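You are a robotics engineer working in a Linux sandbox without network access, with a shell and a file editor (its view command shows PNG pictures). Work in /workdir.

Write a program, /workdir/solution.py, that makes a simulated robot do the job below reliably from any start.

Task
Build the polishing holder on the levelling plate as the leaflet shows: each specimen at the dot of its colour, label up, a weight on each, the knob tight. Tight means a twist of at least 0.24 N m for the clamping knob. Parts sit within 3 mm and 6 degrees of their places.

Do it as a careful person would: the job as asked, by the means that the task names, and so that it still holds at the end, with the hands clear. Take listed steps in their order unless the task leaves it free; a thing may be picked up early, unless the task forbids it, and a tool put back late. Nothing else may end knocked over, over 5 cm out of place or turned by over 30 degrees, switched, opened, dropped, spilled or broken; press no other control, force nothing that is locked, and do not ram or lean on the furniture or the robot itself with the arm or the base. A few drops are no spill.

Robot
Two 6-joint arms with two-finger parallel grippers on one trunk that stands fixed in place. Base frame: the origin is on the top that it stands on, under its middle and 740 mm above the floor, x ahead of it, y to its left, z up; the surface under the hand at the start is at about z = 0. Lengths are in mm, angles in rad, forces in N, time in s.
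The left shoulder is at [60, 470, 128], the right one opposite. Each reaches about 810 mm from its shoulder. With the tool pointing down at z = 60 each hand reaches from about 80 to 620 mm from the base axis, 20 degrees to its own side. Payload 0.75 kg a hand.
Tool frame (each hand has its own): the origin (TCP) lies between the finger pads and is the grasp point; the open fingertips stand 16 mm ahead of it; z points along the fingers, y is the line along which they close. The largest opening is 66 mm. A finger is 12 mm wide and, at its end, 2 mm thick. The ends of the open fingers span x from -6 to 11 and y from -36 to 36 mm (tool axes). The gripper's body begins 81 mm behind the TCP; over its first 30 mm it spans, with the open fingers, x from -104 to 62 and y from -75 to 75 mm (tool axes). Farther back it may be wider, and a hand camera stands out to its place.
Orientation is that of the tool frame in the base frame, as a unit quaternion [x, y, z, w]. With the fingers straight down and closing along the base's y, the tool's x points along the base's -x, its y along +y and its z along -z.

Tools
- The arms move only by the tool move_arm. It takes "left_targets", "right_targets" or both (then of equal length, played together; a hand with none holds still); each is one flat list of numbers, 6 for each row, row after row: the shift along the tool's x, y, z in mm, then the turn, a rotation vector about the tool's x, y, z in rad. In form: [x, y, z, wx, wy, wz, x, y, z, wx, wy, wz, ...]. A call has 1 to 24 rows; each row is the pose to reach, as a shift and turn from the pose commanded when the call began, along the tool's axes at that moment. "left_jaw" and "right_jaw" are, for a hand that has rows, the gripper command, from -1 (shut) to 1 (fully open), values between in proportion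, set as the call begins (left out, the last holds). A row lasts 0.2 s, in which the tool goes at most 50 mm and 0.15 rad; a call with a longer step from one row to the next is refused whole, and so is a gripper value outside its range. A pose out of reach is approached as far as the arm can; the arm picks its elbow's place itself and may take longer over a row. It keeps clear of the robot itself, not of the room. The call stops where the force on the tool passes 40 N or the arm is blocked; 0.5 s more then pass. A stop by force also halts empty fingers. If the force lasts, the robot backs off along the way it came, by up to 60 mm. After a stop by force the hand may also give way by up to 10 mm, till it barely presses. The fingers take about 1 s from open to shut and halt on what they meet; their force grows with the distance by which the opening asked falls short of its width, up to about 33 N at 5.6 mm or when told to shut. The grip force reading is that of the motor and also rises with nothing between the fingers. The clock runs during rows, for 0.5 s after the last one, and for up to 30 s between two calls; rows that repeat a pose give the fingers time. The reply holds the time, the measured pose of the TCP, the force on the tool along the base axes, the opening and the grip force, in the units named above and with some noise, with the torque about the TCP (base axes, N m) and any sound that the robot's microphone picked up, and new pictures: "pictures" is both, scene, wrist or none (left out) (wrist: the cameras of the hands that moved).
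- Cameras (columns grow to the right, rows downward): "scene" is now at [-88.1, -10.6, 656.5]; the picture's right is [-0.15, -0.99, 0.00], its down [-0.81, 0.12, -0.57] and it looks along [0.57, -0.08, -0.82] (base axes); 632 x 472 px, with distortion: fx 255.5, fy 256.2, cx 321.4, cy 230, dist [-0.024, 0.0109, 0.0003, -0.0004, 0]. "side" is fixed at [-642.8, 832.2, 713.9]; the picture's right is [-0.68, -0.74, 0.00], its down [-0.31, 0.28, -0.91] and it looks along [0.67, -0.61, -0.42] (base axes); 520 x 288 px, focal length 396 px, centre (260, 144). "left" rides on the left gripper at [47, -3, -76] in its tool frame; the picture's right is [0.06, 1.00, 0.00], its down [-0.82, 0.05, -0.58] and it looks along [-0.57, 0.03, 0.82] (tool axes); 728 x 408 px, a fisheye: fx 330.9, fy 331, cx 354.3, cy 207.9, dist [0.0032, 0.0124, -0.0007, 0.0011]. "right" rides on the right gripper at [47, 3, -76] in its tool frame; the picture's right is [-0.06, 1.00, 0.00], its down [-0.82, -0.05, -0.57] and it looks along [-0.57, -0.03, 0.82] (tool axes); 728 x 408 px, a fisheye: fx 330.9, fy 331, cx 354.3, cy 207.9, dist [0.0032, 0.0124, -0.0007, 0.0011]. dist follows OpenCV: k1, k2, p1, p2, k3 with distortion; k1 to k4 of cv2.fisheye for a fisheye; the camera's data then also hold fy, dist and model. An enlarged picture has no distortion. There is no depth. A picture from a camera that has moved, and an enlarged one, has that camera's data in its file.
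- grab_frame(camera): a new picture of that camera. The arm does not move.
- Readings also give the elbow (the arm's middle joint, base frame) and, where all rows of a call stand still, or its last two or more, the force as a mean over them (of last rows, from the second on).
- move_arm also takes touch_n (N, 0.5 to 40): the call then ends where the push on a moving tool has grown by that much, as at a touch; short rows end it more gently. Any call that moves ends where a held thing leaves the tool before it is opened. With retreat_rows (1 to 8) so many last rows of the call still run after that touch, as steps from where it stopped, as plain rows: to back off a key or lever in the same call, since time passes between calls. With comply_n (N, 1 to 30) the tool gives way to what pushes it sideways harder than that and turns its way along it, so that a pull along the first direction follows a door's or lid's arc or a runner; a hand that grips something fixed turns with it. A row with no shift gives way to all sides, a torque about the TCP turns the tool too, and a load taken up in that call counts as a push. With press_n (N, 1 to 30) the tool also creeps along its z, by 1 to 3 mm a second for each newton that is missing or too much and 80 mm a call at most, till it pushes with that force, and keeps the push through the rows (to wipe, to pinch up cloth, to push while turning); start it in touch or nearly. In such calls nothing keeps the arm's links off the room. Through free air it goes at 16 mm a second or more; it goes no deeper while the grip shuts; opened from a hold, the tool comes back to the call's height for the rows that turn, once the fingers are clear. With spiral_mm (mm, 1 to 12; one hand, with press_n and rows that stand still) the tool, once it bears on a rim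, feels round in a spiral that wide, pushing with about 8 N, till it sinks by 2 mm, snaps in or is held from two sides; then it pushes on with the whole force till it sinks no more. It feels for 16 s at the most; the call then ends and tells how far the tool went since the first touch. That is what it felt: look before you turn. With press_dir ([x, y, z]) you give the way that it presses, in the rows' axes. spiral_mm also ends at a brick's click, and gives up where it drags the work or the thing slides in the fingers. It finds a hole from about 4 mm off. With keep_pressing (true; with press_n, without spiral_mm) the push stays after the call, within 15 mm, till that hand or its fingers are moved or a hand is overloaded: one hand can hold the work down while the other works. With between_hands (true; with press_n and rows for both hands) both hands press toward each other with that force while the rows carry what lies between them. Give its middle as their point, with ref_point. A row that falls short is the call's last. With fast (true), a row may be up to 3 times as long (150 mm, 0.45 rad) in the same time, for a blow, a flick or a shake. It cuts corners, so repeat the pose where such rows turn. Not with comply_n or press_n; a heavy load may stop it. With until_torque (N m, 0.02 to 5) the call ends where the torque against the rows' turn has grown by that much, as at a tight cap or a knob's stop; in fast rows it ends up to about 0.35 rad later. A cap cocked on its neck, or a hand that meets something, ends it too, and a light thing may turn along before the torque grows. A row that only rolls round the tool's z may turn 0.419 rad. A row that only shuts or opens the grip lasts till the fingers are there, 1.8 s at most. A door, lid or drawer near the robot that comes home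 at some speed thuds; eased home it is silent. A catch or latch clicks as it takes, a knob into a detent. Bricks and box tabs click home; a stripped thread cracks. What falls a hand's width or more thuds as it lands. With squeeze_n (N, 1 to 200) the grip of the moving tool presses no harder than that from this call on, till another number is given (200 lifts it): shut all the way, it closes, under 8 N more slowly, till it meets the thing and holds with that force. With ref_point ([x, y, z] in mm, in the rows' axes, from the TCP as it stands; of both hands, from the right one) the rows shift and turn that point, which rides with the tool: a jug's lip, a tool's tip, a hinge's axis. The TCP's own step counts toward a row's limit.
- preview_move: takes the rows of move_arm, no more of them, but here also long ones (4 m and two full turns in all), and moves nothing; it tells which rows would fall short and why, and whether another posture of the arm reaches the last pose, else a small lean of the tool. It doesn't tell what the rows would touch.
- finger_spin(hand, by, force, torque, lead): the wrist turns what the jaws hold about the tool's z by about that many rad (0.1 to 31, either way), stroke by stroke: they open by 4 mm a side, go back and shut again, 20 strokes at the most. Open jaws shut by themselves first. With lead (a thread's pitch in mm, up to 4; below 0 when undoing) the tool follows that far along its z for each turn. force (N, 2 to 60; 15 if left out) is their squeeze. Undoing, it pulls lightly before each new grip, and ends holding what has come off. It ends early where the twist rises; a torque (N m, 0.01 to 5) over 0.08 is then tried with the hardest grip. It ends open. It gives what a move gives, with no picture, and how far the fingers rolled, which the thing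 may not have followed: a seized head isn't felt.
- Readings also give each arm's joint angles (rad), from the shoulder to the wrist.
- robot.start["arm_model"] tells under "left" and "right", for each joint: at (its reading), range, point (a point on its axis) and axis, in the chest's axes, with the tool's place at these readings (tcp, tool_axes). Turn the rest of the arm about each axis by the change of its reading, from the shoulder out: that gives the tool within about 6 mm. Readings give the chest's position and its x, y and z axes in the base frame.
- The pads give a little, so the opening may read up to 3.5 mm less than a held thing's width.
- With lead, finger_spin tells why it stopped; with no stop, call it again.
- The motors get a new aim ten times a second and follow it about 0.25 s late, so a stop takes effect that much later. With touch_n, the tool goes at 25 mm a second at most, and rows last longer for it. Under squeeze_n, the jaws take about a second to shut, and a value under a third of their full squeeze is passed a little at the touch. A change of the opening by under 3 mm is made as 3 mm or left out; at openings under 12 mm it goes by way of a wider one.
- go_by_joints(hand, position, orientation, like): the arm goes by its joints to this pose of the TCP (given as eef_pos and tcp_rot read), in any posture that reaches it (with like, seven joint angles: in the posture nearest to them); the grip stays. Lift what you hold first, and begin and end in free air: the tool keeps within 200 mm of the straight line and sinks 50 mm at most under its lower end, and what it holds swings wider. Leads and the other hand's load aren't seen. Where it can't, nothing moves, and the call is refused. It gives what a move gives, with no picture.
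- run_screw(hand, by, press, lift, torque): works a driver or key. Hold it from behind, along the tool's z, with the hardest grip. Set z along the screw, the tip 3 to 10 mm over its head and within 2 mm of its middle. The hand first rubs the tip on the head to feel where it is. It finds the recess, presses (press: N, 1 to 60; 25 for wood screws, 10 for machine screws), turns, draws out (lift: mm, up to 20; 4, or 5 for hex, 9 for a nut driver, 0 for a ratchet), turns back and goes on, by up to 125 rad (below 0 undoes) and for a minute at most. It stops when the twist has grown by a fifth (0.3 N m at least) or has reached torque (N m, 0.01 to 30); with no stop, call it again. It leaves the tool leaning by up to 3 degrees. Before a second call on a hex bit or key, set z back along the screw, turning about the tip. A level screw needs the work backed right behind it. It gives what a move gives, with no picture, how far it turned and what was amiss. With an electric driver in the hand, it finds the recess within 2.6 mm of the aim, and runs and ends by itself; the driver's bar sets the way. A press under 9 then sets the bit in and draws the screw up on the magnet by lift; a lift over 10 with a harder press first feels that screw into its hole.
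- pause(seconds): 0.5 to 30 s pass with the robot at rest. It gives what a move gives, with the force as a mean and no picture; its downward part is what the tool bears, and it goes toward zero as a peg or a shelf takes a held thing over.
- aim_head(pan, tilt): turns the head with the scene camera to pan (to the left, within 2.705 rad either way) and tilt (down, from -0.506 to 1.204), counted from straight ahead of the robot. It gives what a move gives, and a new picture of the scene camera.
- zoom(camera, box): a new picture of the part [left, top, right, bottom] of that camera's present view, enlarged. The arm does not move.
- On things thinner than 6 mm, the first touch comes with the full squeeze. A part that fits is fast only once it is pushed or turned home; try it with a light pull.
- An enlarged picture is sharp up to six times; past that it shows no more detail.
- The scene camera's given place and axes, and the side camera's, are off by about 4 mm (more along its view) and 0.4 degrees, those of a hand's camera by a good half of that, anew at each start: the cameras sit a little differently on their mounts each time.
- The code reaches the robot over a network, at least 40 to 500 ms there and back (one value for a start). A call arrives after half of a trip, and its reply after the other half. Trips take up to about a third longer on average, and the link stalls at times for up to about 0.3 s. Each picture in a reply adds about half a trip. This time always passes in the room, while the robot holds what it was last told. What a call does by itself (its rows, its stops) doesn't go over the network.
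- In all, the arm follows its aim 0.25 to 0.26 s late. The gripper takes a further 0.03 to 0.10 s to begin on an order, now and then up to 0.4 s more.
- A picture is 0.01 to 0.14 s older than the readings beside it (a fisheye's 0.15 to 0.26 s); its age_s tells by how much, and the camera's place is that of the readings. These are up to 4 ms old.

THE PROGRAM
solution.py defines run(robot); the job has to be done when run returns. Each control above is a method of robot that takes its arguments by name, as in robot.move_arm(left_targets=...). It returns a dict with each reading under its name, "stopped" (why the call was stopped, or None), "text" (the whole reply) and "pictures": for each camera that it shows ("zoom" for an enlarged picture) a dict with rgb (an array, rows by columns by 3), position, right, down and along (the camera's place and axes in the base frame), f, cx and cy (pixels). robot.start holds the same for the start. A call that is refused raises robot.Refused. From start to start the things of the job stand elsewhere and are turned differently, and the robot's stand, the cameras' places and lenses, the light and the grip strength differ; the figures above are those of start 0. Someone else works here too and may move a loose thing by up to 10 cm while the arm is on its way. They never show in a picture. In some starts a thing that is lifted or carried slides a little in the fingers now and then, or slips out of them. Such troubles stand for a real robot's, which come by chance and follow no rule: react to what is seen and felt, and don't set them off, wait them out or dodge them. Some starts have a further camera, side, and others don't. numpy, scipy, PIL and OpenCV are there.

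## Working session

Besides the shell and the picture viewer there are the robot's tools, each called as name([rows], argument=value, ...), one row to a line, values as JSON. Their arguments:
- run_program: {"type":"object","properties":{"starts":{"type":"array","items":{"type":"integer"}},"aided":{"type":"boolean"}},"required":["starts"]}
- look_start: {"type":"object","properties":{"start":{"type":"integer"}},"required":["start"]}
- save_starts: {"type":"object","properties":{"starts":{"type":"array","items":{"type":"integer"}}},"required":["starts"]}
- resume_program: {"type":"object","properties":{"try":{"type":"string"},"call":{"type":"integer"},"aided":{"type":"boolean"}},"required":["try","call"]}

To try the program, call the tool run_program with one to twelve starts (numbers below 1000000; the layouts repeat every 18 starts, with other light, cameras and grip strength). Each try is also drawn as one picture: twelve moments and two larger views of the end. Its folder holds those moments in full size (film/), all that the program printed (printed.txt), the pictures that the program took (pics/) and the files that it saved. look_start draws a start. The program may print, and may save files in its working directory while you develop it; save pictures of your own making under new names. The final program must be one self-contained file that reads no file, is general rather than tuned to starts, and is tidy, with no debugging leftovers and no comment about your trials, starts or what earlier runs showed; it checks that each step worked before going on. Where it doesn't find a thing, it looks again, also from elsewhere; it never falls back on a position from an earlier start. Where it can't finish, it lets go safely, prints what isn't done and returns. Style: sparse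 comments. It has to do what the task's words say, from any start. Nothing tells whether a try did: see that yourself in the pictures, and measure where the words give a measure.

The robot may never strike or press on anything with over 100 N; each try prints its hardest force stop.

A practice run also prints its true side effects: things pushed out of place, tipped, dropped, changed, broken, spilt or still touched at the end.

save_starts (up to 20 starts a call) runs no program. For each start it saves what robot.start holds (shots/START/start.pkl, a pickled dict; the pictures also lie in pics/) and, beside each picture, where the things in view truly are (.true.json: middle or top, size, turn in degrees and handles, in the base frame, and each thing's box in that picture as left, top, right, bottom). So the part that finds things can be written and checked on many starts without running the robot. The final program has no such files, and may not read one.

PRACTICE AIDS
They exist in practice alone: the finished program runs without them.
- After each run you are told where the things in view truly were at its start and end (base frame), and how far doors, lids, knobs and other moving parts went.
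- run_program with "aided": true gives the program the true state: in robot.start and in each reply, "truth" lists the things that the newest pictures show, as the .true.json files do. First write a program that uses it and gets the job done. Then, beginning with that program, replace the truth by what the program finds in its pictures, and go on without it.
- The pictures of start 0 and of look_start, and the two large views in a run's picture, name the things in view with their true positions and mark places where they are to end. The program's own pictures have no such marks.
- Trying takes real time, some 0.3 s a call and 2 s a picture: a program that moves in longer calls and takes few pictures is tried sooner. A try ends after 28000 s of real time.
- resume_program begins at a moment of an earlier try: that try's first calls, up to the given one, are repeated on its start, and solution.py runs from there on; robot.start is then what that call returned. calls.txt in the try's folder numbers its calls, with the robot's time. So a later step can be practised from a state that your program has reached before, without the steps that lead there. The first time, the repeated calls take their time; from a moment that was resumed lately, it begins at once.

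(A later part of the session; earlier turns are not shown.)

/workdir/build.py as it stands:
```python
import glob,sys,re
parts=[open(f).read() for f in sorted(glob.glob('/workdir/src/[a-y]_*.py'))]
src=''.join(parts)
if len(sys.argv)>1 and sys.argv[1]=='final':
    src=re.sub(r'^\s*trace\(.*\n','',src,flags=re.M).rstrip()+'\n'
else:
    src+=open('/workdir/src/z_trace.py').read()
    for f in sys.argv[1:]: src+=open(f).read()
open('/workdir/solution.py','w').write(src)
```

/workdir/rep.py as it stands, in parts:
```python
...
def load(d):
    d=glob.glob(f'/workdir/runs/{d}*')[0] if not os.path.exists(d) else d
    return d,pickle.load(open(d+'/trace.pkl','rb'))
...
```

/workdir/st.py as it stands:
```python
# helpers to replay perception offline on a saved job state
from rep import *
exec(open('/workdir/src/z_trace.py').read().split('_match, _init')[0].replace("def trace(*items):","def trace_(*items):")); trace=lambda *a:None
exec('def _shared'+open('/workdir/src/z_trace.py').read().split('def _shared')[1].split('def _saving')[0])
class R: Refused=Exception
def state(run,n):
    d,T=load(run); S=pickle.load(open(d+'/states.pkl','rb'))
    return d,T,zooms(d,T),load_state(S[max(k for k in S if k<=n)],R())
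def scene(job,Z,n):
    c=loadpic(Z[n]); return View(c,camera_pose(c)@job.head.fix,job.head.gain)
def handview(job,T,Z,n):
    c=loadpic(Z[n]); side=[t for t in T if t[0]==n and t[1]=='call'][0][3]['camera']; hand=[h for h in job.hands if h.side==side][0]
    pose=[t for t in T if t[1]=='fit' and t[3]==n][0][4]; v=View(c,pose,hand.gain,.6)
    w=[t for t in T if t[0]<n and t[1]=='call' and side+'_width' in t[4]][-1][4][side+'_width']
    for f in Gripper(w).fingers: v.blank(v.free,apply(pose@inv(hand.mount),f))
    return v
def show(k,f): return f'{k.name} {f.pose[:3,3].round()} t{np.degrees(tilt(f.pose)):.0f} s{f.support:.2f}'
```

```bash
cd /workdir; cat src/h_job.py
```

```text
# ---------------------------------------------------------------- the job

class Job:
    def __init__(self, robot):
        self.link, self.bench = Link(robot), Bench()
        self.head = Head(self.link)
        self.hands = [Hand(self.link, side, self.bench, self.head) for side in ("left", "right")]
        self.ready, self.last_part = False, None

    def park(self, but=None):
        for hand in self.hands:
            if hand is not but:
                hand.park()

    def bring(self, hand, pose, opening=OPENING):
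        """Takes one hand to a pose, with the other out of its way."""
        self.park(but=hand)
        hand.travel(pose, **hand.jaw(opening))
        return hand

    def nearest_first(self, pose):
        return sorted(self.hands, key=lambda hand: norm(hand.chain.shoulder - pose[:3, 3]))

    def find_plate(self):
        """Returns a close view of the plate, its fit in that, and where that puts it on the mat."""
        self.park()
        for angles in ((0.0, 1.1), (0.25, 0.95), (-0.25, 0.95), (0.0, 1.1)):
            self.head.aim(*angles)
            view = self.head.look(box_around((300, 0, 0), (300, 520, 0)))
            guesses = [frame(None, (x, 0, PLATE_HEIGHT)) for x in range(120, 480, 20)]
            fits = [match(view, PLATE, [guess], 350, (10, 0.02, 1)) for guess in guesses]
            fits = [fit for fit in fits if abs(fit.pose[2, 3] - PLATE_HEIGHT) < 25]
            for fit in sorted(fits, key=lambda fit: -fit.support)[:4]:
                near = self.head.look(box_around(fit.pose[:3, 3], (125, 125, 10)))
                fit = locate(near, PLATE, fit.pose, 20, (15, 0.05, 0.2), spins=ONE_SIXTH)
                if fit.support > 0.4:
                    middle = near.on_level(near.project(fit.pose[:3, 3]), PLATE_HEIGHT)
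                    return near, fit, frame(about_z(heading(fit.pose)), middle)
        raise Failed("the levelling plate is not seen")

    def get_bearings(self):
        """The plate lies level on the mat; that sets the scene camera right, and then the arms."""
        bench, head = self.bench, self.head
        near, fit, bench.plate = self.find_plate()
        head.fix = head.fix @ inv(near.pose) @ bench.plate @ inv(fit.pose) @ near.pose
        head.gain = near.gain = mat_gain(near, fit.pose)
        near.place(bench.plate @ inv(fit.pose) @ near.pose)
        bench.read_dots(near)
        view = head.look(box_around(bench.plate[:3, 3] + (90, 0, 0), (270, 440, 20)))
        bench.find_fixtures(view)
        bench.find_racks(view, head.look)
        self.survey()
        for hand in self.hands[::-1]:
            self.park(but=hand)
            hand.calibrate()
        self.ready = True

    def survey(self):
        """Looks over the table for the loose parts, and farther out if any is missing."""
        bench, sightings = self.bench, []
        self.park()
        near = product((135, 395), (-310, -20, 270))
        far = [*product((60, 330, 600), (-500, 480)), *product((0, 600), (-180, 170))]
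        for spots in (near, far):
            for x, y in spots:
                sightings += bench.detect(self.head.look(box_around((x, y, 25), (165, 200, 25))))
            bench.take_stock(sightings)
            if all(part.pose is not None for part in bench.loose()):
                break
        trace("survey", [(part.kind.name, part.pose) for part in bench.loose()])
        return sightings

    def search(self, part):
        """Looks for a missing part again, then with the hands' cameras."""
        sightings = self.survey()
        for hand, side in zip(self.hands, (1, -1)):
            for y, x in product((0, 170, 340, 510), (0, 160, 320, 480)):
                pose = hand.vantage(np.array([x, side * y, 0.0]), 300)
                if part.pose is None and pose is not None:
                    with suppress(Failed):
                        sightings += self.bench.detect(self.bring(hand, pose).look())
                        self.bench.take_stock(sightings)
        if part.pose is None:
            raise Failed(f"the {part.kind.name} is not seen")

    def inspect(self, part):
        """Looks at a part from farther off, and from another side after each failure with it."""
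        roll = (0.0, 1.2, -1.2)[count_near(part.pose, self.bench.failures) % 3]
        for hand in self.nearest_first(part.pose):
            pose = hand.vantage(part.pose[:3, 3], 170 + part.kind.shape.radius, roll)
            if pose is not None:
                return self.bring(hand, pose).find(part)

    def move(self, part):
        """Takes the part to its seat, or to a place from which it can get there."""
        planner = Planner(self.bench, part, self.hands, usual_grips(part.kind), awkward_grips(part.kind))
        looked = []
        for _ in range(4):
            (hand, grip), pose, goal, final = planner.choose()
            start = backed(pose @ grip.pose, APPROACH)
            step = difference(start, hand.pose)
            near = norm(step[:3]) < 45 and norm(step[3:]) < 0.45
            if near and hand in looked and hand.spread == grip.width + LOOSE:
                break
            self.bring(hand, start, grip.width + LOOSE)
            if len(looked) >= 2 and hand in looked:
                break
            hand.find(part)
            looked.append(hand)
        part.tried.append(pose @ grip.pose)
        hand.take(part, pose, grip)
        if final:
            hand.build_in(goal)
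            self.check(hand, part, goal)
        else:
            hand.set_down(goal)
        part.tried.pop()

    def advance(self, part):
        """Finds the part and moves it; the specimens are checked before they are covered."""
        bench = self.bench
        if part.pose is None:
            self.search(part)
        if part.kind in (SPACER_RING, GUIDE_DISC) and not bench.on_holder(part):
            self.confirm()
        bench.failures.append(part.pose)
        if count_near(part.pose, bench.failures) > 1:
            self.inspect(part)
        self.move(part)
        bench.failures.pop()

    def view_holder(self):
        self.park()
        return self.head.look(box_around(self.bench.plate[:3, 3] + 35 * UP, (100, 100, 35)))

    def view_holder_closely(self):
        for hand in self.nearest_first(self.bench.plate):
            pose = hand.vantage(self.bench.plate[:3, 3] + 30 * UP, 210)
            if pose is not None:
                return self.bring(hand, pose).sight()
        raise Failed("the holder is out of reach")

    def check(self, hand, part, goal):
        """Looks whether the part sits in its place, if need be with both cameras."""
        bench, kind = self.bench, part.kind
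        pose = None if kind.wide else bench.sits(hand.sight(), part, goal)
        if pose is None:
            pose = bench.sits(self.view_holder(), part, goal)
        if pose is None:
            raise Failed(f"the {kind.name} does not sit right")
        bench.seat(part, goal, pose)

    def audit(self):
        """Looks whether the uncovered parts still sit; those that don't count as loose again."""
        bench = self.bench
        amiss = bench.exposed()
        for look in (self.view_holder, self.view_holder_closely):
            if amiss:
                view = look()
                amiss = [part for part in amiss if bench.sits(view, part, bench.place_of(part)) is None]
        for part in amiss:
            part.seat = part.pose = None
        return not amiss

    def confirm(self):
        if not self.audit():
            raise Failed("a part has left its place")

    def put_down(self, hand):
        """Sets what the hand holds on a free place, or else back where it was."""
        planner = Planner(self.bench, hand.part, [hand], [hand.grip])
        options = [option for pose in planner.free_places(upright=True)
                   for option in planner.table([pose], "stop").values()]
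        hand.set_down(min(options, key=lambda option: option[0], default=(0, hand.taken_from))[1])

    def draw_back(self):
        """Raises the hands; one that has lost its part opens first."""
        for hand in self.hands:
            if hand.has_lost_part():
                hand.part = None
            if not hand.part and hand.width < hand.spread - 3:
                hand.set_opening(hand.spread)
            if hand.pose[2, 3] < 170:
                hand.glide(shifted(hand.pose, UP * min(190 - hand.pose[2, 3], 70)), pace=10)

    def recover(self):
        """Frees the hands and looks at everything anew."""
        bench, part = self.bench, self.last_part
        self.draw_back()
        if not self.ready:
            return
        with suppress(Failed):
            pose = self.find_plate()[2]
            askew = wrap(heading(pose) - heading(bench.plate), np.pi / 3)
            trace("plate", (pose - bench.plate)[:3, 3], askew)
            if norm((pose - bench.plate)[:3, 3]) > 2.5 or abs(askew) > 0.03:
                bench.plate = frame(about_z(heading(bench.plate) + askew), pose[:3, 3])
        if bench.knob.seat is not None and not bench.tight:
            self.audit()
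        elif part is not None and part.seat is None and all(hand.part is None for hand in self.hands):
            view, part.pose = self.view_holder(), None
            for goal in bench.seats(part.kind):
                seen = bench.sits(view, part, goal)
                if seen is not None:
                    bench.seat(part, goal, seen)
                    break
        self.survey()
        for hand in self.hands:
            if hand.part:
                self.put_down(hand)

    def next_part(self):
        """The next part by the leaflet; of its like, first what lies on the holder or has fallen over."""
        bench = self.bench
        loose = bench.loose()
        alike = [part for part in loose if part.kind.shape is loose[0].kind.shape]

        def urgency(part):
            if part.pose is None:
                return 2, 0, 0
            return (bench.on_holder(part), -count_near(part.pose, bench.failures),
                    part.kind is LOAD_WEIGHT and round(tilt(part.pose)))

        return max(alike, key=urgency)

    def step(self):
        """Does what comes next; true when nothing is left."""
        bench = self.bench
        if not self.ready:
            self.get_bearings()
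        elif bench.knob.seat is not None and not bench.tight:
            hand = self.nearest_first(bench.plate)[0]
            self.park(but=hand)
            hand.tighten()
        elif bench.loose():
            self.last_part = self.next_part()
            self.advance(self.last_part)
        else:
            self.last_part = None
            self.confirm()
            return True
        return False

    def finish(self):
        """Lets go, takes the hands away and tells what is left."""
        for hand in self.hands:
            with suppress(*TROUBLES):
                self.draw_back()
                if hand.part:
                    self.put_down(hand)
        for hand in self.hands:
            with suppress(*TROUBLES):
                hand.park()
        left = [f"{part.kind.name} not in place" for part in self.bench.loose()]
        left += ["knob not tight"] * (not self.bench.tight)
        print("Not done: " + ", ".join(left) if left else "The holder is built.")

    def run(self):
        troubles = 0
        for _ in range(80):
            try:
                if troubles:
                    self.recover()
                if self.step():
                    break
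                troubles = 0
            except TROUBLES as trouble:
                print(f"Trouble: {trouble}")
                trace("trouble", repr(trouble), traceback.format_exc())
                troubles += 1
                if troubles == 8:
                    break
        self.finish()


def run(robot):
    Job(robot).run()
```

```bash
cd /workdir; cat src/d_arm.py; cat x2.py x4.py; ls; ls tries 2>/dev/null | tail -20
```

```text
# ---------------------------------------------------------------- arms

JOINTS = [0, 1, 3, 4, 5, 6]
OPENING = 66.0


class Chain:
    """The kinematics of one arm: waist, shoulder, elbow and a ball wrist."""

    def __init__(self, model, chest):
        at, point = np.array(model["at"])[JOINTS], np.array(model["point"])[JOINTS]
        self.start, self.limits = at, np.array(model["range"])[JOINTS]
        self.sense = np.sign(model["axis"][0][2])
        self.shoulder = point[1] + np.round(chest, 0)
        upper = about_z(-self.sense * at[0]) @ (point[2] - point[1])
        self.upper, self.bend = norm(upper), np.arctan2(upper[0], upper[2]) - at[1]
        self.fore, self.hand = norm(point[4] - point[2]), norm(model["tcp"] - point[4])

    def pose(self, q):
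        waist = about_z(self.sense * q[0])
        fore = waist @ about_y(q[1] + q[2])
        tool = fore @ about_z(self.sense * q[3]) @ about_y(q[4]) @ about_z(self.sense * q[5])
        elbow = self.shoulder + self.upper * (waist @ about_y(q[1] + self.bend))[:, 2]
        return frame(tool, elbow + self.fore * fore[:, 2] + self.hand * tool[:, 2])

    def joints(self, pose):
        """The angles for a pose, with the elbow up; out of reach, the elbow comes out straight."""
        x, y, z = pose[:3, 3] - self.hand * pose[:3, 2] - self.shoulder
        waist, out = np.arctan2(y, x), np.hypot(x, y)
        cosine = (out ** 2 + z ** 2 - self.upper ** 2 - self.fore ** 2) / (2 * self.upper * self.fore)
        fold = np.arccos(np.clip(cosine, -1, 1))
        lean = np.arctan2(out, z) - np.arctan2(self.fore * np.sin(fold),
                                               self.upper + self.fore * np.cos(fold))
        wrist = (about_z(waist) @ about_y(lean + fold)).T @ pose[:3, :3]
        return np.array([self.sense * waist, lean - self.bend, fold + self.bend,
                         self.sense * np.arctan2(wrist[1, 2], wrist[0, 2]),
                         np.arccos(np.clip(wrist[2, 2], -1, 1)),
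                         self.sense * np.arctan2(wrist[2, 1], -wrist[2, 0])])

    def links(self, q):
        """Points along the upper arm and the forearm."""
        tool = self.pose(q)
        elbow = self.shoulder + self.upper * (about_z(self.sense * q[0]) @ about_y(q[1] + self.bend))[:, 2]
        wrist = tool[:3, 3] - self.hand * tool[:3, 2]
        return np.vstack([np.linspace(self.shoulder, elbow, 8), np.linspace(elbow, wrist, 8)])

    def jacobian(self, q):
        here = self.pose(q)
        return np.array([difference(self.pose(q + step), here) for step in 1e-5 * np.eye(6)]).T / 1e-5

    def friction(self, q):
        """The usual lag of each joint (rad); the shoulder's grows with the weight that it bears."""
        out = norm((self.pose(q)[:3, 3] - self.shoulder)[:2])
        return np.array([2.2, 2.5 + 0.0235 * out, 7.5, 2.0, 2.5, 1.8]) / 1000

    def room(self, q):
        """How far (rad) the joints are from their ends and from a straight elbow or wrist."""
        ends = np.minimum(q - self.limits[:, 0], self.limits[:, 1] - q).min()
        return min(ends, q[2] - self.bend - 0.3, q[4] - 0.2, 2.2 - abs(q[3]))


class Arm:
    """One arm. Its poses are true ones: the readings, corrected by what its camera has seen."""

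    def __init__(self, link, side):
        start = link.robot.start
        self.link, self.side = link, side
        self.chain = Chain(start["arm_model"][side], start["chest position"])
        self.take_reading(start)
        self.command = self.chain.pose(self.read)
        self.mount = inv(self.command) @ camera_pose(start["pictures"][side])
        self.error = np.zeros(9)
        self.doubt = np.diag(np.square([0.02, 0.02, 0.02, 0.04, 0.04, 0.04, 4, 4, 2]))
        self.drag = Drag()
        self.drag_before_stop = self.drag.state.copy()
        link.arms.append(self)

    def pose_at(self, read):
        return shifted(self.chain.pose(read + self.error[:6]), self.error[6:])

    @property
    def pose(self):
        return self.pose_at(self.read)

    @property
    def rolled(self):
        return self.chain.sense * self.read[5]

    def joints(self, pose):
        return self.chain.joints(shifted(pose, -self.error[6:])) - self.error[:6]

    def correct(self, true_pose):
        """Takes in a sighted pose of the tool (a Kalman step on joint and base offsets)."""
        self.doubt += np.diag(np.square([0.002, 0.003, 0.003, 0.002, 0.003, 0.002, 0.7, 0.7, 0.7]))
        noise = np.diag(np.square([0.2, 0.2, 0.2, 0.002, 0.002, 0.002]))
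        before = self.error
        for _ in range(3):
            slope = np.c_[self.chain.jacobian(self.read + self.error[:6]), np.eye(6)[:, :3]]
            gain = self.doubt @ slope.T @ inv(slope @ self.doubt @ slope.T + noise)
            miss = difference(true_pose, self.pose) + slope @ (self.error - before)
            self.error = before + gain @ miss
        self.doubt -= gain @ slope @ self.doubt

    def take_reading(self, reply):
        """The joint readings are coarse; the position reading sharpens them."""
        q = np.array(reply[self.side + "_joint angles"])[JOINTS]
        rest = reply[self.side + "_eef_pos"] - self.chain.pose(q)[:3, 3]
        self.read = q + np.linalg.pinv(self.chain.jacobian(q)[:3], rcond=0.05) @ rest
        self.width = reply[self.side + "_width"]
        self.twist = -self.chain.pose(self.read)[:3, 2] @ reply[self.side + "_torque"]

    def play(self, rows, **options):
        """One call's rows, given as poses relative to the command; false after a stop on torque."""
        targets = [float(v) for row in rows for v in np.r_[row[:3, 3], turn_vector(row[:3, :3])]]
        reply = self.link.call("move_arm", **{self.side + "_targets": targets}, **options)
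        self.command = self.command @ rows[-1]
        stop = reply["stopped"] or "out of reach" * ("out of reach" in reply["text"])
        if stop:
            self.command = self.chain.pose(self.read)
            self.drag.forget()
            if self.drag_before_stop is None:
                self.drag_before_stop = self.drag.state.copy()
            if "until_torque" not in options or "torque grew" not in stop:
                raise Failed(f"the {self.side} arm stopped: {stop}")
        return not stop

    def restate(self):
        """At the start and after a stop the robot's command is known only roughly; this sets it."""
        if self.drag_before_stop is None:
            return
        q = self.read + self.drag_before_stop[:, 0]
        pose = self.chain.pose(q)
        reply = self.link.call("go_by_joints", hand=self.side, position=pose[:3, 3].tolist(),
                               orientation=Rotation.from_matrix(pose[:3, :3]).as_quat().tolist(),
                               like=np.insert(q, 2, 0).tolist())
        self.command = pose
        self.drag.forget()
        if not reply["stopped"]:
            self.drag.state, self.drag_before_stop = self.drag_before_stop, None

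    def roll(self, by, pace=0.4, **options):
        """Turns the last joint alone, clockwise for a hand that points down."""
        angles = np.r_[np.linspace(0, by, int(abs(by) / pace) + 2), by]
        for first in range(0, len(angles) - 1, 24):
            rows = [frame(about_z(angle - angles[first])) for angle in angles[first + 1:first + 25]]
            if not self.play(rows, **options):
                return False
        return True

    def send(self, commands, **options):
        """Plays commanded poses as rows."""
        poses = []
        for pose in commands:
            last = poses[-1] if poses else self.command
            step = difference(pose, last)
            count = int(max(norm(step[:3]) / 48, norm(step[3:]) / 0.145)) + 1
            poses += [advanced(last, step * k / count) for k in range(1, count + 1)]
        for first in range(0, len(poses), 24):
            self.play([inv(self.command) @ pose for pose in poses[first:first + 24]], **options)

    def follow(self, path, free=True, **options):
        """Goes through joint angles, leading each joint by its drag."""
        before, path = self.read, np.array(path)
        push, commands = np.zeros(6), []
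        for q, step in zip(path, np.diff(np.vstack([before, path]), axis=0)):
            push = np.where(abs(step) > 0.0007 / np.sqrt(len(path)), np.sign(step), push)
            slope = push * self.chain.friction(q)
            commands.append(q + self.drag.lead(slope))
        self.send([self.chain.pose(q) for q in commands + commands[-1:]], **options)
        trace("follow", self.side, self.pose_at(path[-1]), self.pose, self.drag.state.copy())
        if free:
            self.drag.learn(slope, path[-1] - self.read, self.read - before)


class Drag:
    """Learns how far each soft joint trails its command: a sag plus a multiple of its friction."""

    NOISE = np.array([1, 3, 4, 1.5, 3, 1.5]) / 1000

    def __init__(self):
        self.state = np.tile([0.0, 1.0], (6, 1))
        self.doubt = np.tile(np.diag([0.01 ** 2, 0.25 ** 2]), (6, 1, 1))

    def forget(self):
        self.doubt[:, 0, 0] += 0.01 ** 2

    def lead(self, friction):
        return self.state[:, 0] + self.state[:, 1] * friction

    def learn(self, friction, short, moved):
        self.doubt += np.diag([0.0006 ** 2 + (0.01 * min(norm(moved), 1)) ** 2, 0.03 ** 2])
        for j in np.flatnonzero(friction):
            if abs(moved[j]) > 0.001 or short[j] * np.sign(friction[j]) > 0.0007:
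                slope = np.array([1, friction[j]])
                gain = self.doubt[j] @ slope / (slope @ self.doubt[j] @ slope + self.NOISE[j] ** 2)
                self.state[j] += gain * np.clip(short[j], -0.03, 0.03)
                self.doubt[j] -= np.outer(gain, slope @ self.doubt[j])
        self.state[:, 1] = np.clip(self.state[:, 1], 0.3, 2.5)


class Link:
    """The way to the robot; it hands each reply's readings to the arms."""

    def __init__(self, robot):
        self.robot, self.arms = robot, []

    def call(self, name, **arguments):
        try:
            reply = getattr(self.robot, name)(**arguments)
        except self.robot.Refused as refusal:
            raise Failed(f"{name} was refused: {refusal}") from refusal
        if "left_eef_pos" in reply:
            for arm in self.arms:
                arm.take_reading(reply)
        trace("call", name, arguments, reply)
        return reply



_tighten = Hand.tighten
def _only(self):
    _tighten(self); raise KeyboardInterrupt
Hand.tighten = _only

def _pull(self):
    self.set_opening(0)
    for X in (0.15, 0.25, 0.35, 0.45):
        for k in range(4):
            q0 = self.rolled
            if not self.roll(0.22, 0.01, until_torque=X): break
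        q1 = self.rolled; log = []
        for k in range(12):
            self.roll(0.01); log.append(f"{self.twist:.2f}@{1000 * (self.rolled - q1):.0f}")
            if self.rolled > q1 + 0.012: break
        print(X, "stop at %.3f after %.3f" % (q1, q1 - q0), self.width, *log)
        self.roll(-self.twist / 8)
    raise SystemExit
Hand.pull_tight = _pull
an1.py
build.py
dev.py
e1.py
e2.py
e3.py
e4.py
ed.py
exp0.py
ins.py
j.py
k1.py
k10.py
k2.py
k3.py
k4.py
k5.py
k6.py
k7.py
k8.py
k9.py
kin0.py
m1.py
m2.py
m3.py
m4.py
meas.py
mont.py
ov.py
pics
rep.py
resume.py
runs
shots
solution.py
src
st.py
start0
t1.py
t2.py
t3.py
t4.py
v
v1.py
v2.py
v3.py
v4.py
v5.py
x1.py
x2.py
x3.py
x4.py
```

```bash
cd /workdir; export OMP_NUM_THREADS=1; ls runs | tail -8; python3 k5.py 027_start121 0 999 | cut -c1-220 | head -150; python3 k6.py 027; cat k5.py k6.py
```

```text
024_start121
024_start123
024_start127
024_start130
024_start133
025_start130
026_start114
027_start121
282 19   Tz -0.01 q -0.00 294.4 471.5 300.0 w 40.5 g 0.0
283 18 open  Tz 0.02 q 1.23 271.5 -5.2 128.8 w 44.2 g 0.1
284 11   Tz 0.03 q -2.59 272.2 -3.9 128.6 w 44.2 g 0.1
    knob [ 0.8 -0.2  8.7] s0.70 tw 0.03
286 5   Tz 0.07 q -2.59 272.3 -2.0 120.7 w 43.6 g 0.1
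287 5   Tz 0.12 q -2.58 272.3 -1.8 120.8 w 43.6 g 0.0
288 5   Tz 0.09 q -2.58 272.2 -1.7 120.8 w 43.3 g 0.1
289 5   Tz 0.06 q -2.58 272.2 -1.5 120.8 w 43.3 g 0.1
290 1 sq4  Tz 0.06 q -2.57 268.1 3.0 120.7 w 31.9 g 3.9
291 24   Tz 0.01 q 1.18 264.7 1.1 120.2 w 33.0 g 4.2
292 10   Tz 0.04 q 2.60 261.6 3.1 120.0 w 26.2 g 5.4
293 1 open  Tz 0.0 q 2.60 258.9 3.8 96.9 w 44.2 g 0.6
294 14   Tz -0.02 q -2.59 255.6 0.8 92.6 w 44.2 g 0.1
    knob [1.  0.2 7.4] s0.85 tw -0.02
296 5   Tz -0.01 q -2.60 256.3 1.3 94.4 w 44.2 g 0.6
297 5   Tz 0.0 q -2.61 257.7 1.9 97.4 w 44.2 g 0.2
298 4   Tz -0.01 q -2.61 257.8 1.8 97.6 w 44.0 g 0.1
299 4   Tz 0.09 q -2.61 257.9 1.6 97.7 w 43.8 g 0.1
300 1 sq4  Tz -0.01 q -2.60 262.6 -1.8 97.6 w 31.9 g 3.1
301 24  STOP Tz 0.0 q 1.18 269.8 -5.4 96.2 w 30.8 g 0.0
302 1 open  Tz 0.0 q 1.18 269.6 -4.9 96.0 w 44.2 g 0.1
303 10   Tz 0.0 q 1.18 269.0 -3.7 164.5 w 44.2 g 0.1
305 18   Tz 0.02 q 0.07 300.7 -465.4 297.0 w 44.2 g 0.1
315 18 open  Tz 0.01 q 1.22 256.7 -1.6 122.0 w 44.2 g 0.0
316 11   Tz -0.03 q -2.60 255.6 0.7 121.8 w 44.2 g 0.0
    knob [0.9 0.2 7.1] s0.80 tw -0.03
318 5   Tz 0.0 q -2.62 262.4 -7.3 118.6 w 44.2 g 0.0
319 4   Tz -0.01 q -2.62 262.1 -5.0 102.8 w 44.2 g 0.1
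320 4   Tz 0.01 q -2.62 262.1 -4.6 114.1 w 44.2 g 0.1
321 4   Tz 0.01 q -2.62 263.2 -9.3 102.6 w 44.2 g 0.1
322 1 sq4  Tz -0.02 q -2.62 259.8 -8.5 99.1 w 32.1 g 2.4
323 24  STOP Tz 0.03 q -0.68 264.2 -9.2 98.8 w 32.3 g 3.4
324 1 open  Tz -0.03 q -0.67 264.1 -9.7 98.9 w 44.2 g 0.0
325 10   Tz 0.0 q -0.67 264.4 -10.1 174.4 w 44.2 g 0.0
327 18   Tz 0.0 q 0.04 299.7 -467.0 299.2 w 44.2 g 0.1
337 18 open  Tz -0.02 q 1.17 260.9 -5.8 126.2 w 44.2 g 0.1
338 11   Tz -0.02 q -2.59 260.3 -3.3 126.3 w 44.2 g 0.0
    knob [0.7 0.2 6.7] s0.80 tw -0.02
340 5   Tz -0.04 q -2.60 263.5 -7.0 111.0 w 44.2 g 0.0
341 3   Tz 0.01 q -2.60 260.4 -5.4 106.0 w 44.2 g 0.0
342 3   Tz 0.01 q -2.60 263.8 -7.3 104.2 w 44.2 g 0.1
343 3   Tz -0.01 q -2.60 260.2 -5.4 107.8 w 44.2 g 0.1
344 1 sq4  Tz 0.01 q -2.60 262.4 -6.6 108.1 w 32.1 g 2.8
345 24   Tz 0.01 q 1.17 262.9 -6.3 109.0 w 32.3 g 3.1
346 10   Tz 0.05 q 2.59 262.8 -6.2 109.9 w 32.3 g 3.0
347 1 open  Tz 0.01 q 2.60 260.9 -5.4 109.9 w 44.4 g 0.0
348 14   Tz -0.03 q -2.59 260.0 -6.0 110.6 w 44.4 g 0.0
    knob [0.7 0.2 5.6] s0.77 tw -0.03
350 4   Tz 0.02 q -2.60 264.8 -4.0 104.8 w 44.4 g 0.0
351 3   Tz 0.0 q -2.60 263.4 -5.4 107.1 w 44.4 g 0.1
352 1 sq4  Tz 0.01 q -2.60 263.2 -6.2 107.1 w 32.8 g 3.8
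353 24   Tz 0.07 q 1.17 260.9 -6.6 107.7 w 32.3 g 2.9
354 10   Tz 0.05 q 2.59 262.8 -5.9 109.5 w 32.1 g 3.2
355 1 open  Tz 0.01 q 2.60 262.4 -6.5 109.7 w 44.2 g 0.1
356 14   Tz -0.02 q -2.60 262.3 -7.0 109.8 w 44.2 g 0.1
    knob [0.7 0.2 4.6] s0.72 tw -0.01
358 4   Tz 0.0 q -2.60 262.3 -6.6 103.9 w 44.2 g 0.1
359 1 sq4  Tz -0.01 q -2.60 262.5 -6.5 103.9 w 33.0 g 5.9
360 24   Tz 0.03 q 1.17 262.8 -6.4 102.9 w 32.3 g 3.2
361 10   Tz 0.05 q 2.59 262.9 -6.0 101.9 w 32.1 g 3.2
362 1 open  Tz 0.01 q 2.60 263.3 -5.0 102.0 w 44.2 g 0.2
363 14   Tz 0.0 q -2.59 263.8 -5.2 102.7 w 44.2 g 0.0
    knob [0.8 0.2 3.5] s0.81 tw 0.00
365 1 sq4  Tz 0.0 q -2.59 264.0 -5.4 102.6 w 32.8 g 5.4
366 24   Tz 0.03 q 1.18 262.3 -6.2 100.8 w 32.3 g 3.4
367 10   Tz 0.03 q 2.59 262.7 -5.3 100.4 w 32.3 g 3.9
368 1 open  Tz 0.03 q 2.60 262.9 -4.9 100.4 w 44.2 g 0.0
369 14   Tz -0.01 q -2.59 263.3 -4.9 101.7 w 44.2 g 0.1
    knob [0.8 0.2 2.5] s0.82 tw -0.01
371 1 sq4  Tz -0.02 q -2.60 264.4 -5.0 101.8 w 32.6 g 4.2
372 24   Tz 0.05 q 1.18 263.4 -6.0 100.4 w 32.6 g 3.8
373 10   Tz 0.08 q 2.59 262.9 -5.8 100.2 w 32.3 g 2.5
374 1 open  Tz 0.01 q 2.60 263.0 -5.6 100.3 w 44.2 g 0.1
375 14   Tz -0.02 q -2.59 263.5 -4.5 100.7 w 44.2 g 0.0
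    knob [0.8 0.2 1.6] s0.79 tw -0.02
377 1 sq4  Tz 0.04 q -2.60 263.8 -5.6 100.8 w 32.8 g 4.7
378 24  STOP Tz -0.01 q 1.14 263.8 -6.0 100.0 w 32.8 g 3.5
379 1 open  Tz -0.01 q 1.14 263.8 -6.0 100.0 w 43.6 g 0.0
380 10   Tz -0.01 q 1.13 264.6 -6.5 178.6 w 43.6 g 0.0
382 18   Tz -0.02 q 0.02 303.5 -466.0 299.3 w 43.6 g 0.2
391 18 open  Tz -0.01 q 1.15 261.5 -4.5 122.1 w 43.6 g 0.1
392 11   Tz -0.02 q -2.60 262.4 -2.7 122.3 w 43.6 g 0.0
    knob [0.7 0.2 1.3] s0.76 tw -0.02
394 5   Tz -0.02 q -2.60 264.1 -7.3 104.1 w 43.6 g 0.0
395 3   Tz -0.05 q -2.60 261.8 -6.2 103.7 w 43.6 g 0.1
396 3   Tz -0.01 q -2.60 262.8 -6.5 100.8 w 43.6 g 0.0
397 1 sq4  Tz 0.03 q -2.60 262.5 -6.0 101.0 w 32.6 g 6.3
398 24  STOP Tz -0.02 q -2.52 264.5 -4.9 101.4 w 33.0 g 2.0
399 1 open  Tz 0.01 q -2.52 264.4 -5.0 101.3 w 44.0 g 0.0
400 2   Tz -0.01 q -2.60 264.4 -5.1 101.3 w 44.0 g 0.1
    knob [0.7 0.2 1. ] s0.75 tw -0.01
402 1 sq200  Tz -0.01 q -2.60 264.1 -5.0 101.2 w 31.5 g 33.3
403 24  STOP Tz 0.03 q -2.60 264.1 -5.0 101.3 w 31.5 g 33.1
404 2   Tz 0.1 q -2.60 264.1 -5.0 101.3 w 31.5 g 33.0
405 2   Tz 0.15 q -2.60 264.1 -5.0 101.2 w 31.5 g 32.3
406 2   Tz 0.26 q -2.59 264.1 -5.0 101.3 w 31.5 g 32.8
407 2   Tz 0.35 q -2.59 264.1 -4.9 101.3 w 31.5 g 32.9
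408 2   Tz 0.34 q -2.59 264.1 -4.9 101.2 w 31.5 g 33.4
409 2   Tz 0.38 q -2.58 264.1 -4.9 101.2 w 31.5 g 32.7
410 2   Tz -0.03 q -2.58 264.1 -4.9 101.3 w 31.5 g 33.2
411 24  STOP Tz 0.02 q -2.58 264.1 -5.0 101.3 w 31.5 g 32.5
412 2   Tz 0.09 q -2.58 264.1 -5.0 101.3 w 31.5 g 32.9
413 2   Tz 0.16 q -2.58 264.1 -4.9 101.2 w 31.5 g 33.1
414 2   Tz 0.2 q -2.57 264.1 -4.9 101.3 w 31.5 g 32.8
415 2   Tz 0.31 q -2.57 264.1 -4.9 101.3 w 31.5 g 33.1
416 2   Tz 0.32 q -2.57 264.1 -4.9 101.3 w 31.5 g 32.5
417 2   Tz 0.4 q -2.57 264.1 -4.9 101.3 w 31.5 g 32.8
418 2   Tz 0.4 q -2.55 264.1 -4.9 101.3 w 31.5 g 32.9
419 2   Tz 0.02 q -2.55 264.1 -4.9 101.3 w 31.5 g 33.3
420 24  STOP Tz 0.0 q -2.55 264.1 -4.9 101.3 w 31.5 g 33.3
421 2   Tz 0.06 q -2.55 264.1 -4.9 101.3 w 31.5 g 32.5
422 2   Tz 0.13 q -2.55 264.1 -4.9 101.3 w 31.5 g 33.1
423 2   Tz 0.19 q -2.55 264.1 -4.9 101.3 w 31.5 g 32.8
424 2   Tz 0.26 q -2.54 264.1 -4.9 101.3 w 31.5 g 33.0
425 2   Tz 0.38 q -2.54 264.1 -4.9 101.3 w 31.5 g 33.6
426 2   Tz 0.45 q -2.54 264.1 -4.9 101.3 w 31.5 g 32.6
427 2   Tz 0.49 q -2.53 264.1 -4.9 101.3 w 31.5 g 32.8
428 2   Tz 0.0 q -2.53 264.2 -4.9 101.3 w 31.5 g 33.4
429 24  STOP Tz -0.07 q -2.50 264.2 -4.9 101.3 w 31.5 g 33.4
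430 2   Tz -0.04 q -2.50 264.2 -4.9 101.3 w 31.5 g 33.1
431 2   Tz 0.1 q -2.50 264.2 -4.9 101.3 w 31.5 g 32.9
432 2   Tz 0.21 q -2.50 264.2 -4.9 101.3 w 31.5 g 32.7
433 2   Tz 0.27 q -2.50 264.2 -4.9 101.3 w 31.5 g 32.3
434 2   Tz 0.38 q -2.50 264.2 -4.9 101.3 w 31.5 g 33.0
435 2   Tz 0.45 q -2.49 264.2 -4.9 101.3 w 31.5 g 33.3
436 2   Tz 0.51 q -2.49 264.2 -4.9 101.3 w 31.5 g 33.1
437 2   Tz 0.52 q -2.49 264.2 -4.9 101.3 w 31.5 g 33.2
438 2   Tz 0.52 q -2.48 264.3 -4.9 101.3 w 31.5 g 33.2
439 2   Tz 0.07 q -2.48 264.3 -4.9 101.4 w 31.5 g 32.7
027_start121 307(10):-4.8,-3.3,1.1°s0.4 308(10):-4.8,-3.3,1.1°s0.4 329(10):-0.0,-0.1,0.0°s0.7 330(10):0.0,-0.1,0.0°s0.7 384(10):-0.0,-0.0,0.0°s0.7
# k5.py RUN a b : compact calls + knob lines
from rep import *
d,T=load(sys.argv[1]); a,b=map(int,sys.argv[2:4])
for t in T:
    if not a<=t[0]<=b: continue
    if t[1]=='call' and t[2]=='move_arm':
        r=t[4]; s='left' if 'left_targets' in t[3] else 'right'; o=t[3]
        print(t[0],o[s+'_targets'],'sq%s'%o['squeeze_n'] if o.get(s+'_jaw',0)==-1 else 'open' if s+'_jaw' in o else '','STOP'*bool(r.get('stopped')),'Tz',r[s+'_torque'][2],'q %.2f'%r[s+'_joint angles'][-1],*r[s+'_eef_pos'],'w',r[s+'_width'],'g',r[s+'_grip_force'])
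    if t[1]=='knob': print('   ',line(t))
from st import *
for d in sorted(sum((glob.glob(f'runs/{a}*') for a in sys.argv[1:]),[])):
    d,T=load(d); Z=zooms(d,T); S=pickle.load(open(d+'/states.pkl','rb'))
    out=[]
    for t in T:
        if t[1]=='call' and t[2]=='zoom' and t[3]['camera']=='scene':
            n=t[0]; k=max(k for k in S if k<=n); job=load_state(S[k],R())
            if not job.ready: continue
            b=t[3]['box']
            if b[2]-b[0]>140: continue
            v=scene(job,Z,n); B=job.bench
            if v.share(apply(B.plate,PLATE.skin))<.95: continue
            built=[x for x in B.things(*B.loose()) if x[0] is not PLATE]
            f=locate(v,PLATE,B.plate,6,(4,0.01,0.05),built)
            m=v.on_level(v.project(f.pose[:3,3]),PLATE_HEIGHT)-B.plate[:3,3]
            out.append(f'{n}({len(built)}):{m[0]:.1f},{m[1]:.1f},{np.degrees(wrap(heading(f.pose)-heading(B.plate))):.1f}°s{f.support:.1f}')
    print(os.path.basename(d),' '.join(out))
```

```bash
cd /workdir; export OMP_NUM_THREADS=1; python3 rep.py 027_start121 281 303 sight follow knob trouble travel | cut -c1-330; echo; python3 k5.py 024_start121 278 312 | cut -c1-200; cat resume.py; ls runs/027_start121 runs/027_start121/pics | head -60
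```

```text
281 travel left room 7 h0
282 follow [-1.1 -1.2 1. ][-0.2 -0.3 0.2]
282 travel right room 4 h0
283 follow [ 4.1 -2.4 -9.5][-1.3 1. -0.1]
285 sight [ 2. -3.2 0.7][ 0.4 -0.3 0.9] s0.77 hold [ 3.6 -0.1 18.1] ax [-0.05  0.   -1.  ]
285 knob [ 0.8 -0.2  8.7] s0.70 tw 0.03
286 follow [ 6.9 -2.3 11.7][ 1.1 -0.5 -0.3]
287 follow [ 6.9 -2.1 11.8][ 1.2 -0.9 -0.5]
288 follow [ 6.9 -2. 11.8][ 1.2 -0.9 -0.7]
289 follow [ 6.8 -1.8 11.8][ 1. -0.8 -0.6]
295 sight [-0.1 -0.1 0.1][ 0.2 -0.1 -4.4] s0.74 hold [ 3.6 -0.1 18.1] ax [-0.05  0.   -1.  ]
295 knob [1.  0.2 7.4] s0.85 tw -0.02
296 follow [ -8.9  0.8 -13. ][-1.4 0.9 0.5]
297 follow [ -7.4  1.4 -10. ][-0.9 0.5 0.7]
298 follow [-7.3 1.3 -9.8][-0.9 0.6 0.7]
299 follow [-7.2 1.1 -9.7][-0.8 0.8 0.8]
301 TROUBLE Failed('the right arm stopped: stopped in row 24 (right hand): the held thing left the tool; the commanded pose is now the measured one')
303 follow [-0.5 1.5 -1.5][ 0.5 -0.2 -0.1]

278 6   Tz -0.03 q 1.33 266.6 -12.9 108.5 w 31.5 g 33.0
279 1 open  Tz -0.05 q 1.33 266.5 -12.7 108.3 w 40.5 g 0.0
280 8   Tz 0.04 q 1.36 267.1 -12.8 155.0 w 40.5 g 0.2
282 19   Tz -0.01 q -0.00 293.9 471.5 300.4 w 40.5 g 0.0
283 18 open  Tz -0.02 q 1.22 270.5 -5.9 128.9 w 44.2 g 0.0
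284 11   Tz 0.0 q -2.60 271.3 -4.2 128.3 w 44.2 g 0.0
    knob [ 0.9 -0.2  8.8] s0.70 tw 0.00
286 5   Tz 0.01 q -2.58 267.3 -0.0 105.4 w 44.2 g 0.0
287 3   Tz 0.0 q -2.58 266.8 -0.3 111.1 w 44.2 g 0.0
288 3   Tz 0.01 q -2.58 266.4 1.7 110.2 w 44.2 g 0.0
# resume.py RUN CALL [extra.py] : builds solution.py to go on from the last saved state at or before CALL
import sys,glob,pickle,os
d=glob.glob(f'/workdir/runs/{sys.argv[1]}*')[0]; S=pickle.load(open(d+'/states.pkl','rb')); T=pickle.load(open(d+'/trace.pkl','rb'))
n=max(k for k in S if k<=int(sys.argv[2])); what=[t[2] for t in T if t[1]=='state' and t[0]==n][-1]
open('/tmp/res.py','w').write(f'RESUME = ({n}, {S[n]!r}, {what!r})\n')
os.system('python3 /workdir/build.py /tmp/res.py '+' '.join(sys.argv[3:])); print(os.path.basename(d),'call',n,what)
runs/027_start121:
calls.txt
film
film.png
pics
printed.txt
solution.py
states.pkl
trace.pkl

runs/027_start121/pics:
324_zoom.json
324_zoom.png
329_zoom.json
329_zoom.png
340_zoom.json
340_zoom.png
351_zoom.json
351_zoom.png
352_zoom.json
352_zoom.png
354_zoom.json
354_zoom.png
355_zoom.json
355_zoom.png
356_zoom.json
356_zoom.png
357_zoom.json
357_zoom.png
358_zoom.json
358_zoom.png
359_zoom.json
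359_zoom.png
360_zoom.json
360_zoom.png
363_zoom.json
363_zoom.png
375_zoom.json
375_zoom.png
376_zoom.json
376_zoom.png
377_zoom.json
377_zoom.png
378_zoom.json
378_zoom.png
379_zoom.json
379_zoom.png
380_zoom.json
380_zoom.png
381_zoom.json
381_zoom.png
382_zoom.json
382_zoom.png
383_zoom.json
383_zoom.png
386_zoom.json
386_zoom.png
397_zoom.json
397_zoom.png
405_zoom.jsonTraceback (most recent call last):
  File "/workdir/k5.py", line 8, in <module>
    print(t[0],o[s+'_targets'],'sq%s'%o['squeeze_n'] if o.get(s+'_jaw',0)==-1 else 'open' if s+'_jaw' in o else '','STOP'*bool(r.get('stopped')),'Tz',r[s+'_torque'][2],'q %.2f'%r[s+'_joint angles'][-1],*r[s+'_eef_pos'],'w',r[s+'_width'],'g',r[s+'_grip_force'])
                                      ~^^^^^^^^^^^^^
KeyError: 'squeeze_n'
```

```bash
cd /workdir; export OMP_NUM_THREADS=1; cat > k11.py <<'E'
from rep import *
import glob
for d in sorted(sum((glob.glob(f'runs/{a}*') for a in sys.argv[1:]),[])):
    d,T=load(os.path.basename(d)); ks=[t[0] for t in T if t[1]=='knob']
    if len(ks)<2: continue
    a,b=ks[-2],ks[-1]; out=[]
    for t in T:
        if a<t[0]<b and t[1]=='call' and t[2]=='move_arm':
            r=t[4]; s='left' if 'left_targets' in t[3] else 'right'
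            if r[s+'_grip_force']>10: out.append('%.2f@%.2f%s'%(r[s+'_torque'][2],r[s+'_joint angles'][-1],'!'*bool(r.get('stopped')))); g=r[s+'_grip_force']
    print(os.path.basename(d),s[0],len(ks),'g',g,*out[-14:])
E
python3 k11.py 023 024 025; cat ed.py; grep -n "def side_grip" -A14 src/*.py
```

```text
023_start36 r 9 g 32.6 -0.01@-2.59 -0.07@-1.05! 0.18@-1.05 0.44@-1.03
023_start37 r 9 g 33.2 0.02@-2.60 -0.22@-1.08! 0.13@-1.08 0.27@-1.06 0.30@-1.02 0.32@-0.98 0.37@-0.94 0.40@-0.90
023_start45 r 9 g 28.6 -0.14@-0.37! 0.13@-0.37 0.26@-0.34 0.24@-0.30 0.25@-0.26 0.12@-0.20 0.10@-0.16 0.22@-0.13 0.34@-0.10 0.33@-0.07 -0.38@0.14! -0.06@0.14 0.30@0.14 0.47@0.15
023_start48 r 9 g 27.0 -0.29@-0.83! 0.03@-0.83 0.34@-0.83 0.27@-0.78 0.23@-0.74 0.25@-0.69 0.07@-0.64 0.18@-0.61 0.31@-0.58 0.37@-0.55 -0.41@-0.30! -0.04@-0.31 0.31@-0.31 0.58@-0.30
023_start50 r 9 g 26.3 -0.04@-2.59 -0.22@-0.10! 0.17@-0.10 0.20@-0.08 0.35@-0.04 0.36@-0.00 0.33@0.04 0.40@0.07
023_start52 r 9 g 32.9 -0.01@-2.60 -0.17@-1.14! 0.03@-1.13 0.12@-1.10 0.15@-1.06 0.20@-1.02 0.19@-0.99 0.27@-0.95 0.35@-0.92 0.36@-0.89 0.41@-0.85
023_start53 r 9 g 27.0 -0.02@-2.60 -0.27@-1.07! 0.16@-1.07 0.22@-1.04 0.27@-1.00 0.31@-0.97 0.39@-0.93
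023_start64 r 9 g 30.9 0.02@-2.60 -0.14@0.01! 0.17@0.01 0.45@0.02
024_start101 r 9 g 32.8 -0.29@-1.06! 0.01@-1.06 0.33@-1.05 0.33@-1.02 0.34@-0.98 0.30@-0.93 0.22@-0.89 0.15@-0.84 0.08@-0.79 0.16@-0.76 -0.39@-0.68! 0.03@-0.69 0.31@-0.68 0.50@-0.67
024_start104 r 9 g 33.6 -0.01@-2.59 -0.20@-1.01! 0.17@-1.01 0.26@-0.98 0.29@-0.94 0.32@-0.91 0.38@-0.88
024_start107 r 9 g 23.0 0.00@-2.59 -0.23@-1.06! 0.07@-1.06 0.24@-1.03 0.11@-0.99 0.19@-0.95 0.24@-0.92 0.31@-0.88 0.30@-0.84 0.35@-0.81 0.43@-0.78
024_start110 r 9 g 33.1 -0.03@-2.59 -0.19@-1.05! 0.15@-1.05 0.08@-1.01 0.17@-0.98 0.16@-0.94 0.19@-0.90 0.21@-0.86 0.29@-0.83 0.31@-0.79 0.31@-0.76 -0.21@-0.55! 0.19@-0.55 0.45@-0.55
024_start118 r 9 g 27.0 0.03@-2.60 -0.09@-1.02! 0.20@-1.02 0.50@-1.01
024_start120 r 9 g 24.0 0.02@-2.60 -0.10@-1.03! 0.23@-1.04 0.42@-1.02
024_start121 r 9 g 33.0 0.00@-2.60 -0.16@-1.06! 0.17@-1.05 0.20@-1.02 0.25@-0.98 0.26@-0.95 0.29@-0.91 0.31@-0.87 0.35@-0.85 0.43@-0.80
024_start123 r 9 g 32.2 -0.02@-2.59 -0.14@-1.01! 0.16@-1.00 0.11@-0.96 0.18@-0.93 0.17@-0.89 0.19@-0.85 0.27@-0.82 0.31@-0.78 0.34@-0.74 0.35@-0.71 -0.30@-0.46! 0.00@-0.47 0.39@-0.46
024_start127 r 9 g 32.7 0.02@-2.59 -0.21@-0.01! 0.09@-0.01 0.44@-0.01
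024_start130 r 9 g 33.3 -0.04@-2.59 -0.20@-0.05! 0.11@-0.05 0.24@-0.02 0.15@0.02 0.18@0.06 0.26@0.09 0.33@0.13 0.41@0.16
024_start133 l 9 g 31.8 -0.04@2.59 -0.18@1.14! 0.04@1.15 0.24@1.12 0.30@1.09 0.34@1.05 0.37@1.02 0.45@0.98
025_start130 r 10 g 32.9 0.04@-2.59 0.30@-2.58 0.34@-2.55 0.36@-2.51 0.45@-2.48
def sub(f,a,b):
    s=open('/workdir/src/'+f).read(); assert s.count(a)==1,(f,a,s.count(a)); open('/workdir/src/'+f,'w').write(s.replace(a,b))
def method(f,name,new,cls=None):
    import re
    s=open('/workdir/src/'+f).read(); k=s.index('class '+cls) if cls else 0
    m=re.compile(r'^( *)def '+name+r'\(',re.M).search(s,k); ind=m.group(1)
    e=re.compile(r'\n\n+(?= {0,%d}\S)'%len(ind)).search(s,m.end())
    open('/workdir/src/'+f,'w').write(s[:m.start()]+new.strip('\n')+(s[e.start():] if e else '\n\n\n'))
src/f_plan.py:17:def side_grip(kind, lean=0, spin=0.0, shy=0.0):
src/f_plan.py-18-    """Across the part's axis, leaning from it by so many degrees, and shy of the full depth."""
src/f_plan.py-19-    pad = np.array([0.0 if kind is CLAMPING_KNOB else 3.0, 0.0, 10.0 + shy])
src/f_plan.py-20-    pinch = frame(about_z(spin) @ about_y(np.radians(lean)), UP * kind.pinch[abs(lean) > 90])
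src/f_plan.py-21-    return Grip(pinch @ frame(DOWN, -DOWN @ pad), kind.width, shy)
src/f_plan.py-22-
src/f_plan.py-23-
src/f_plan.py-24-def end_grip(kind, side):
src/f_plan.py-25-    rotation = np.array([[0.0, 0, 1], [side, 0, 0], [0, side, 0]])
src/f_plan.py-26-    return Grip(frame(rotation, -rotation @ (3, 0, 11)), np.ptp(kind.shape.solids[:, 3:]), 2.0)
src/f_plan.py-27-
src/f_plan.py-28-
src/f_plan.py-29-def usual_grips(kind):
src/f_plan.py-30-    if kind.wide:
src/f_plan.py-31-        return [side_grip(kind, lean, spin) for lean in LEANS if abs(lean) <= 36 for spin in SIXTHS[:3] / 3]
```

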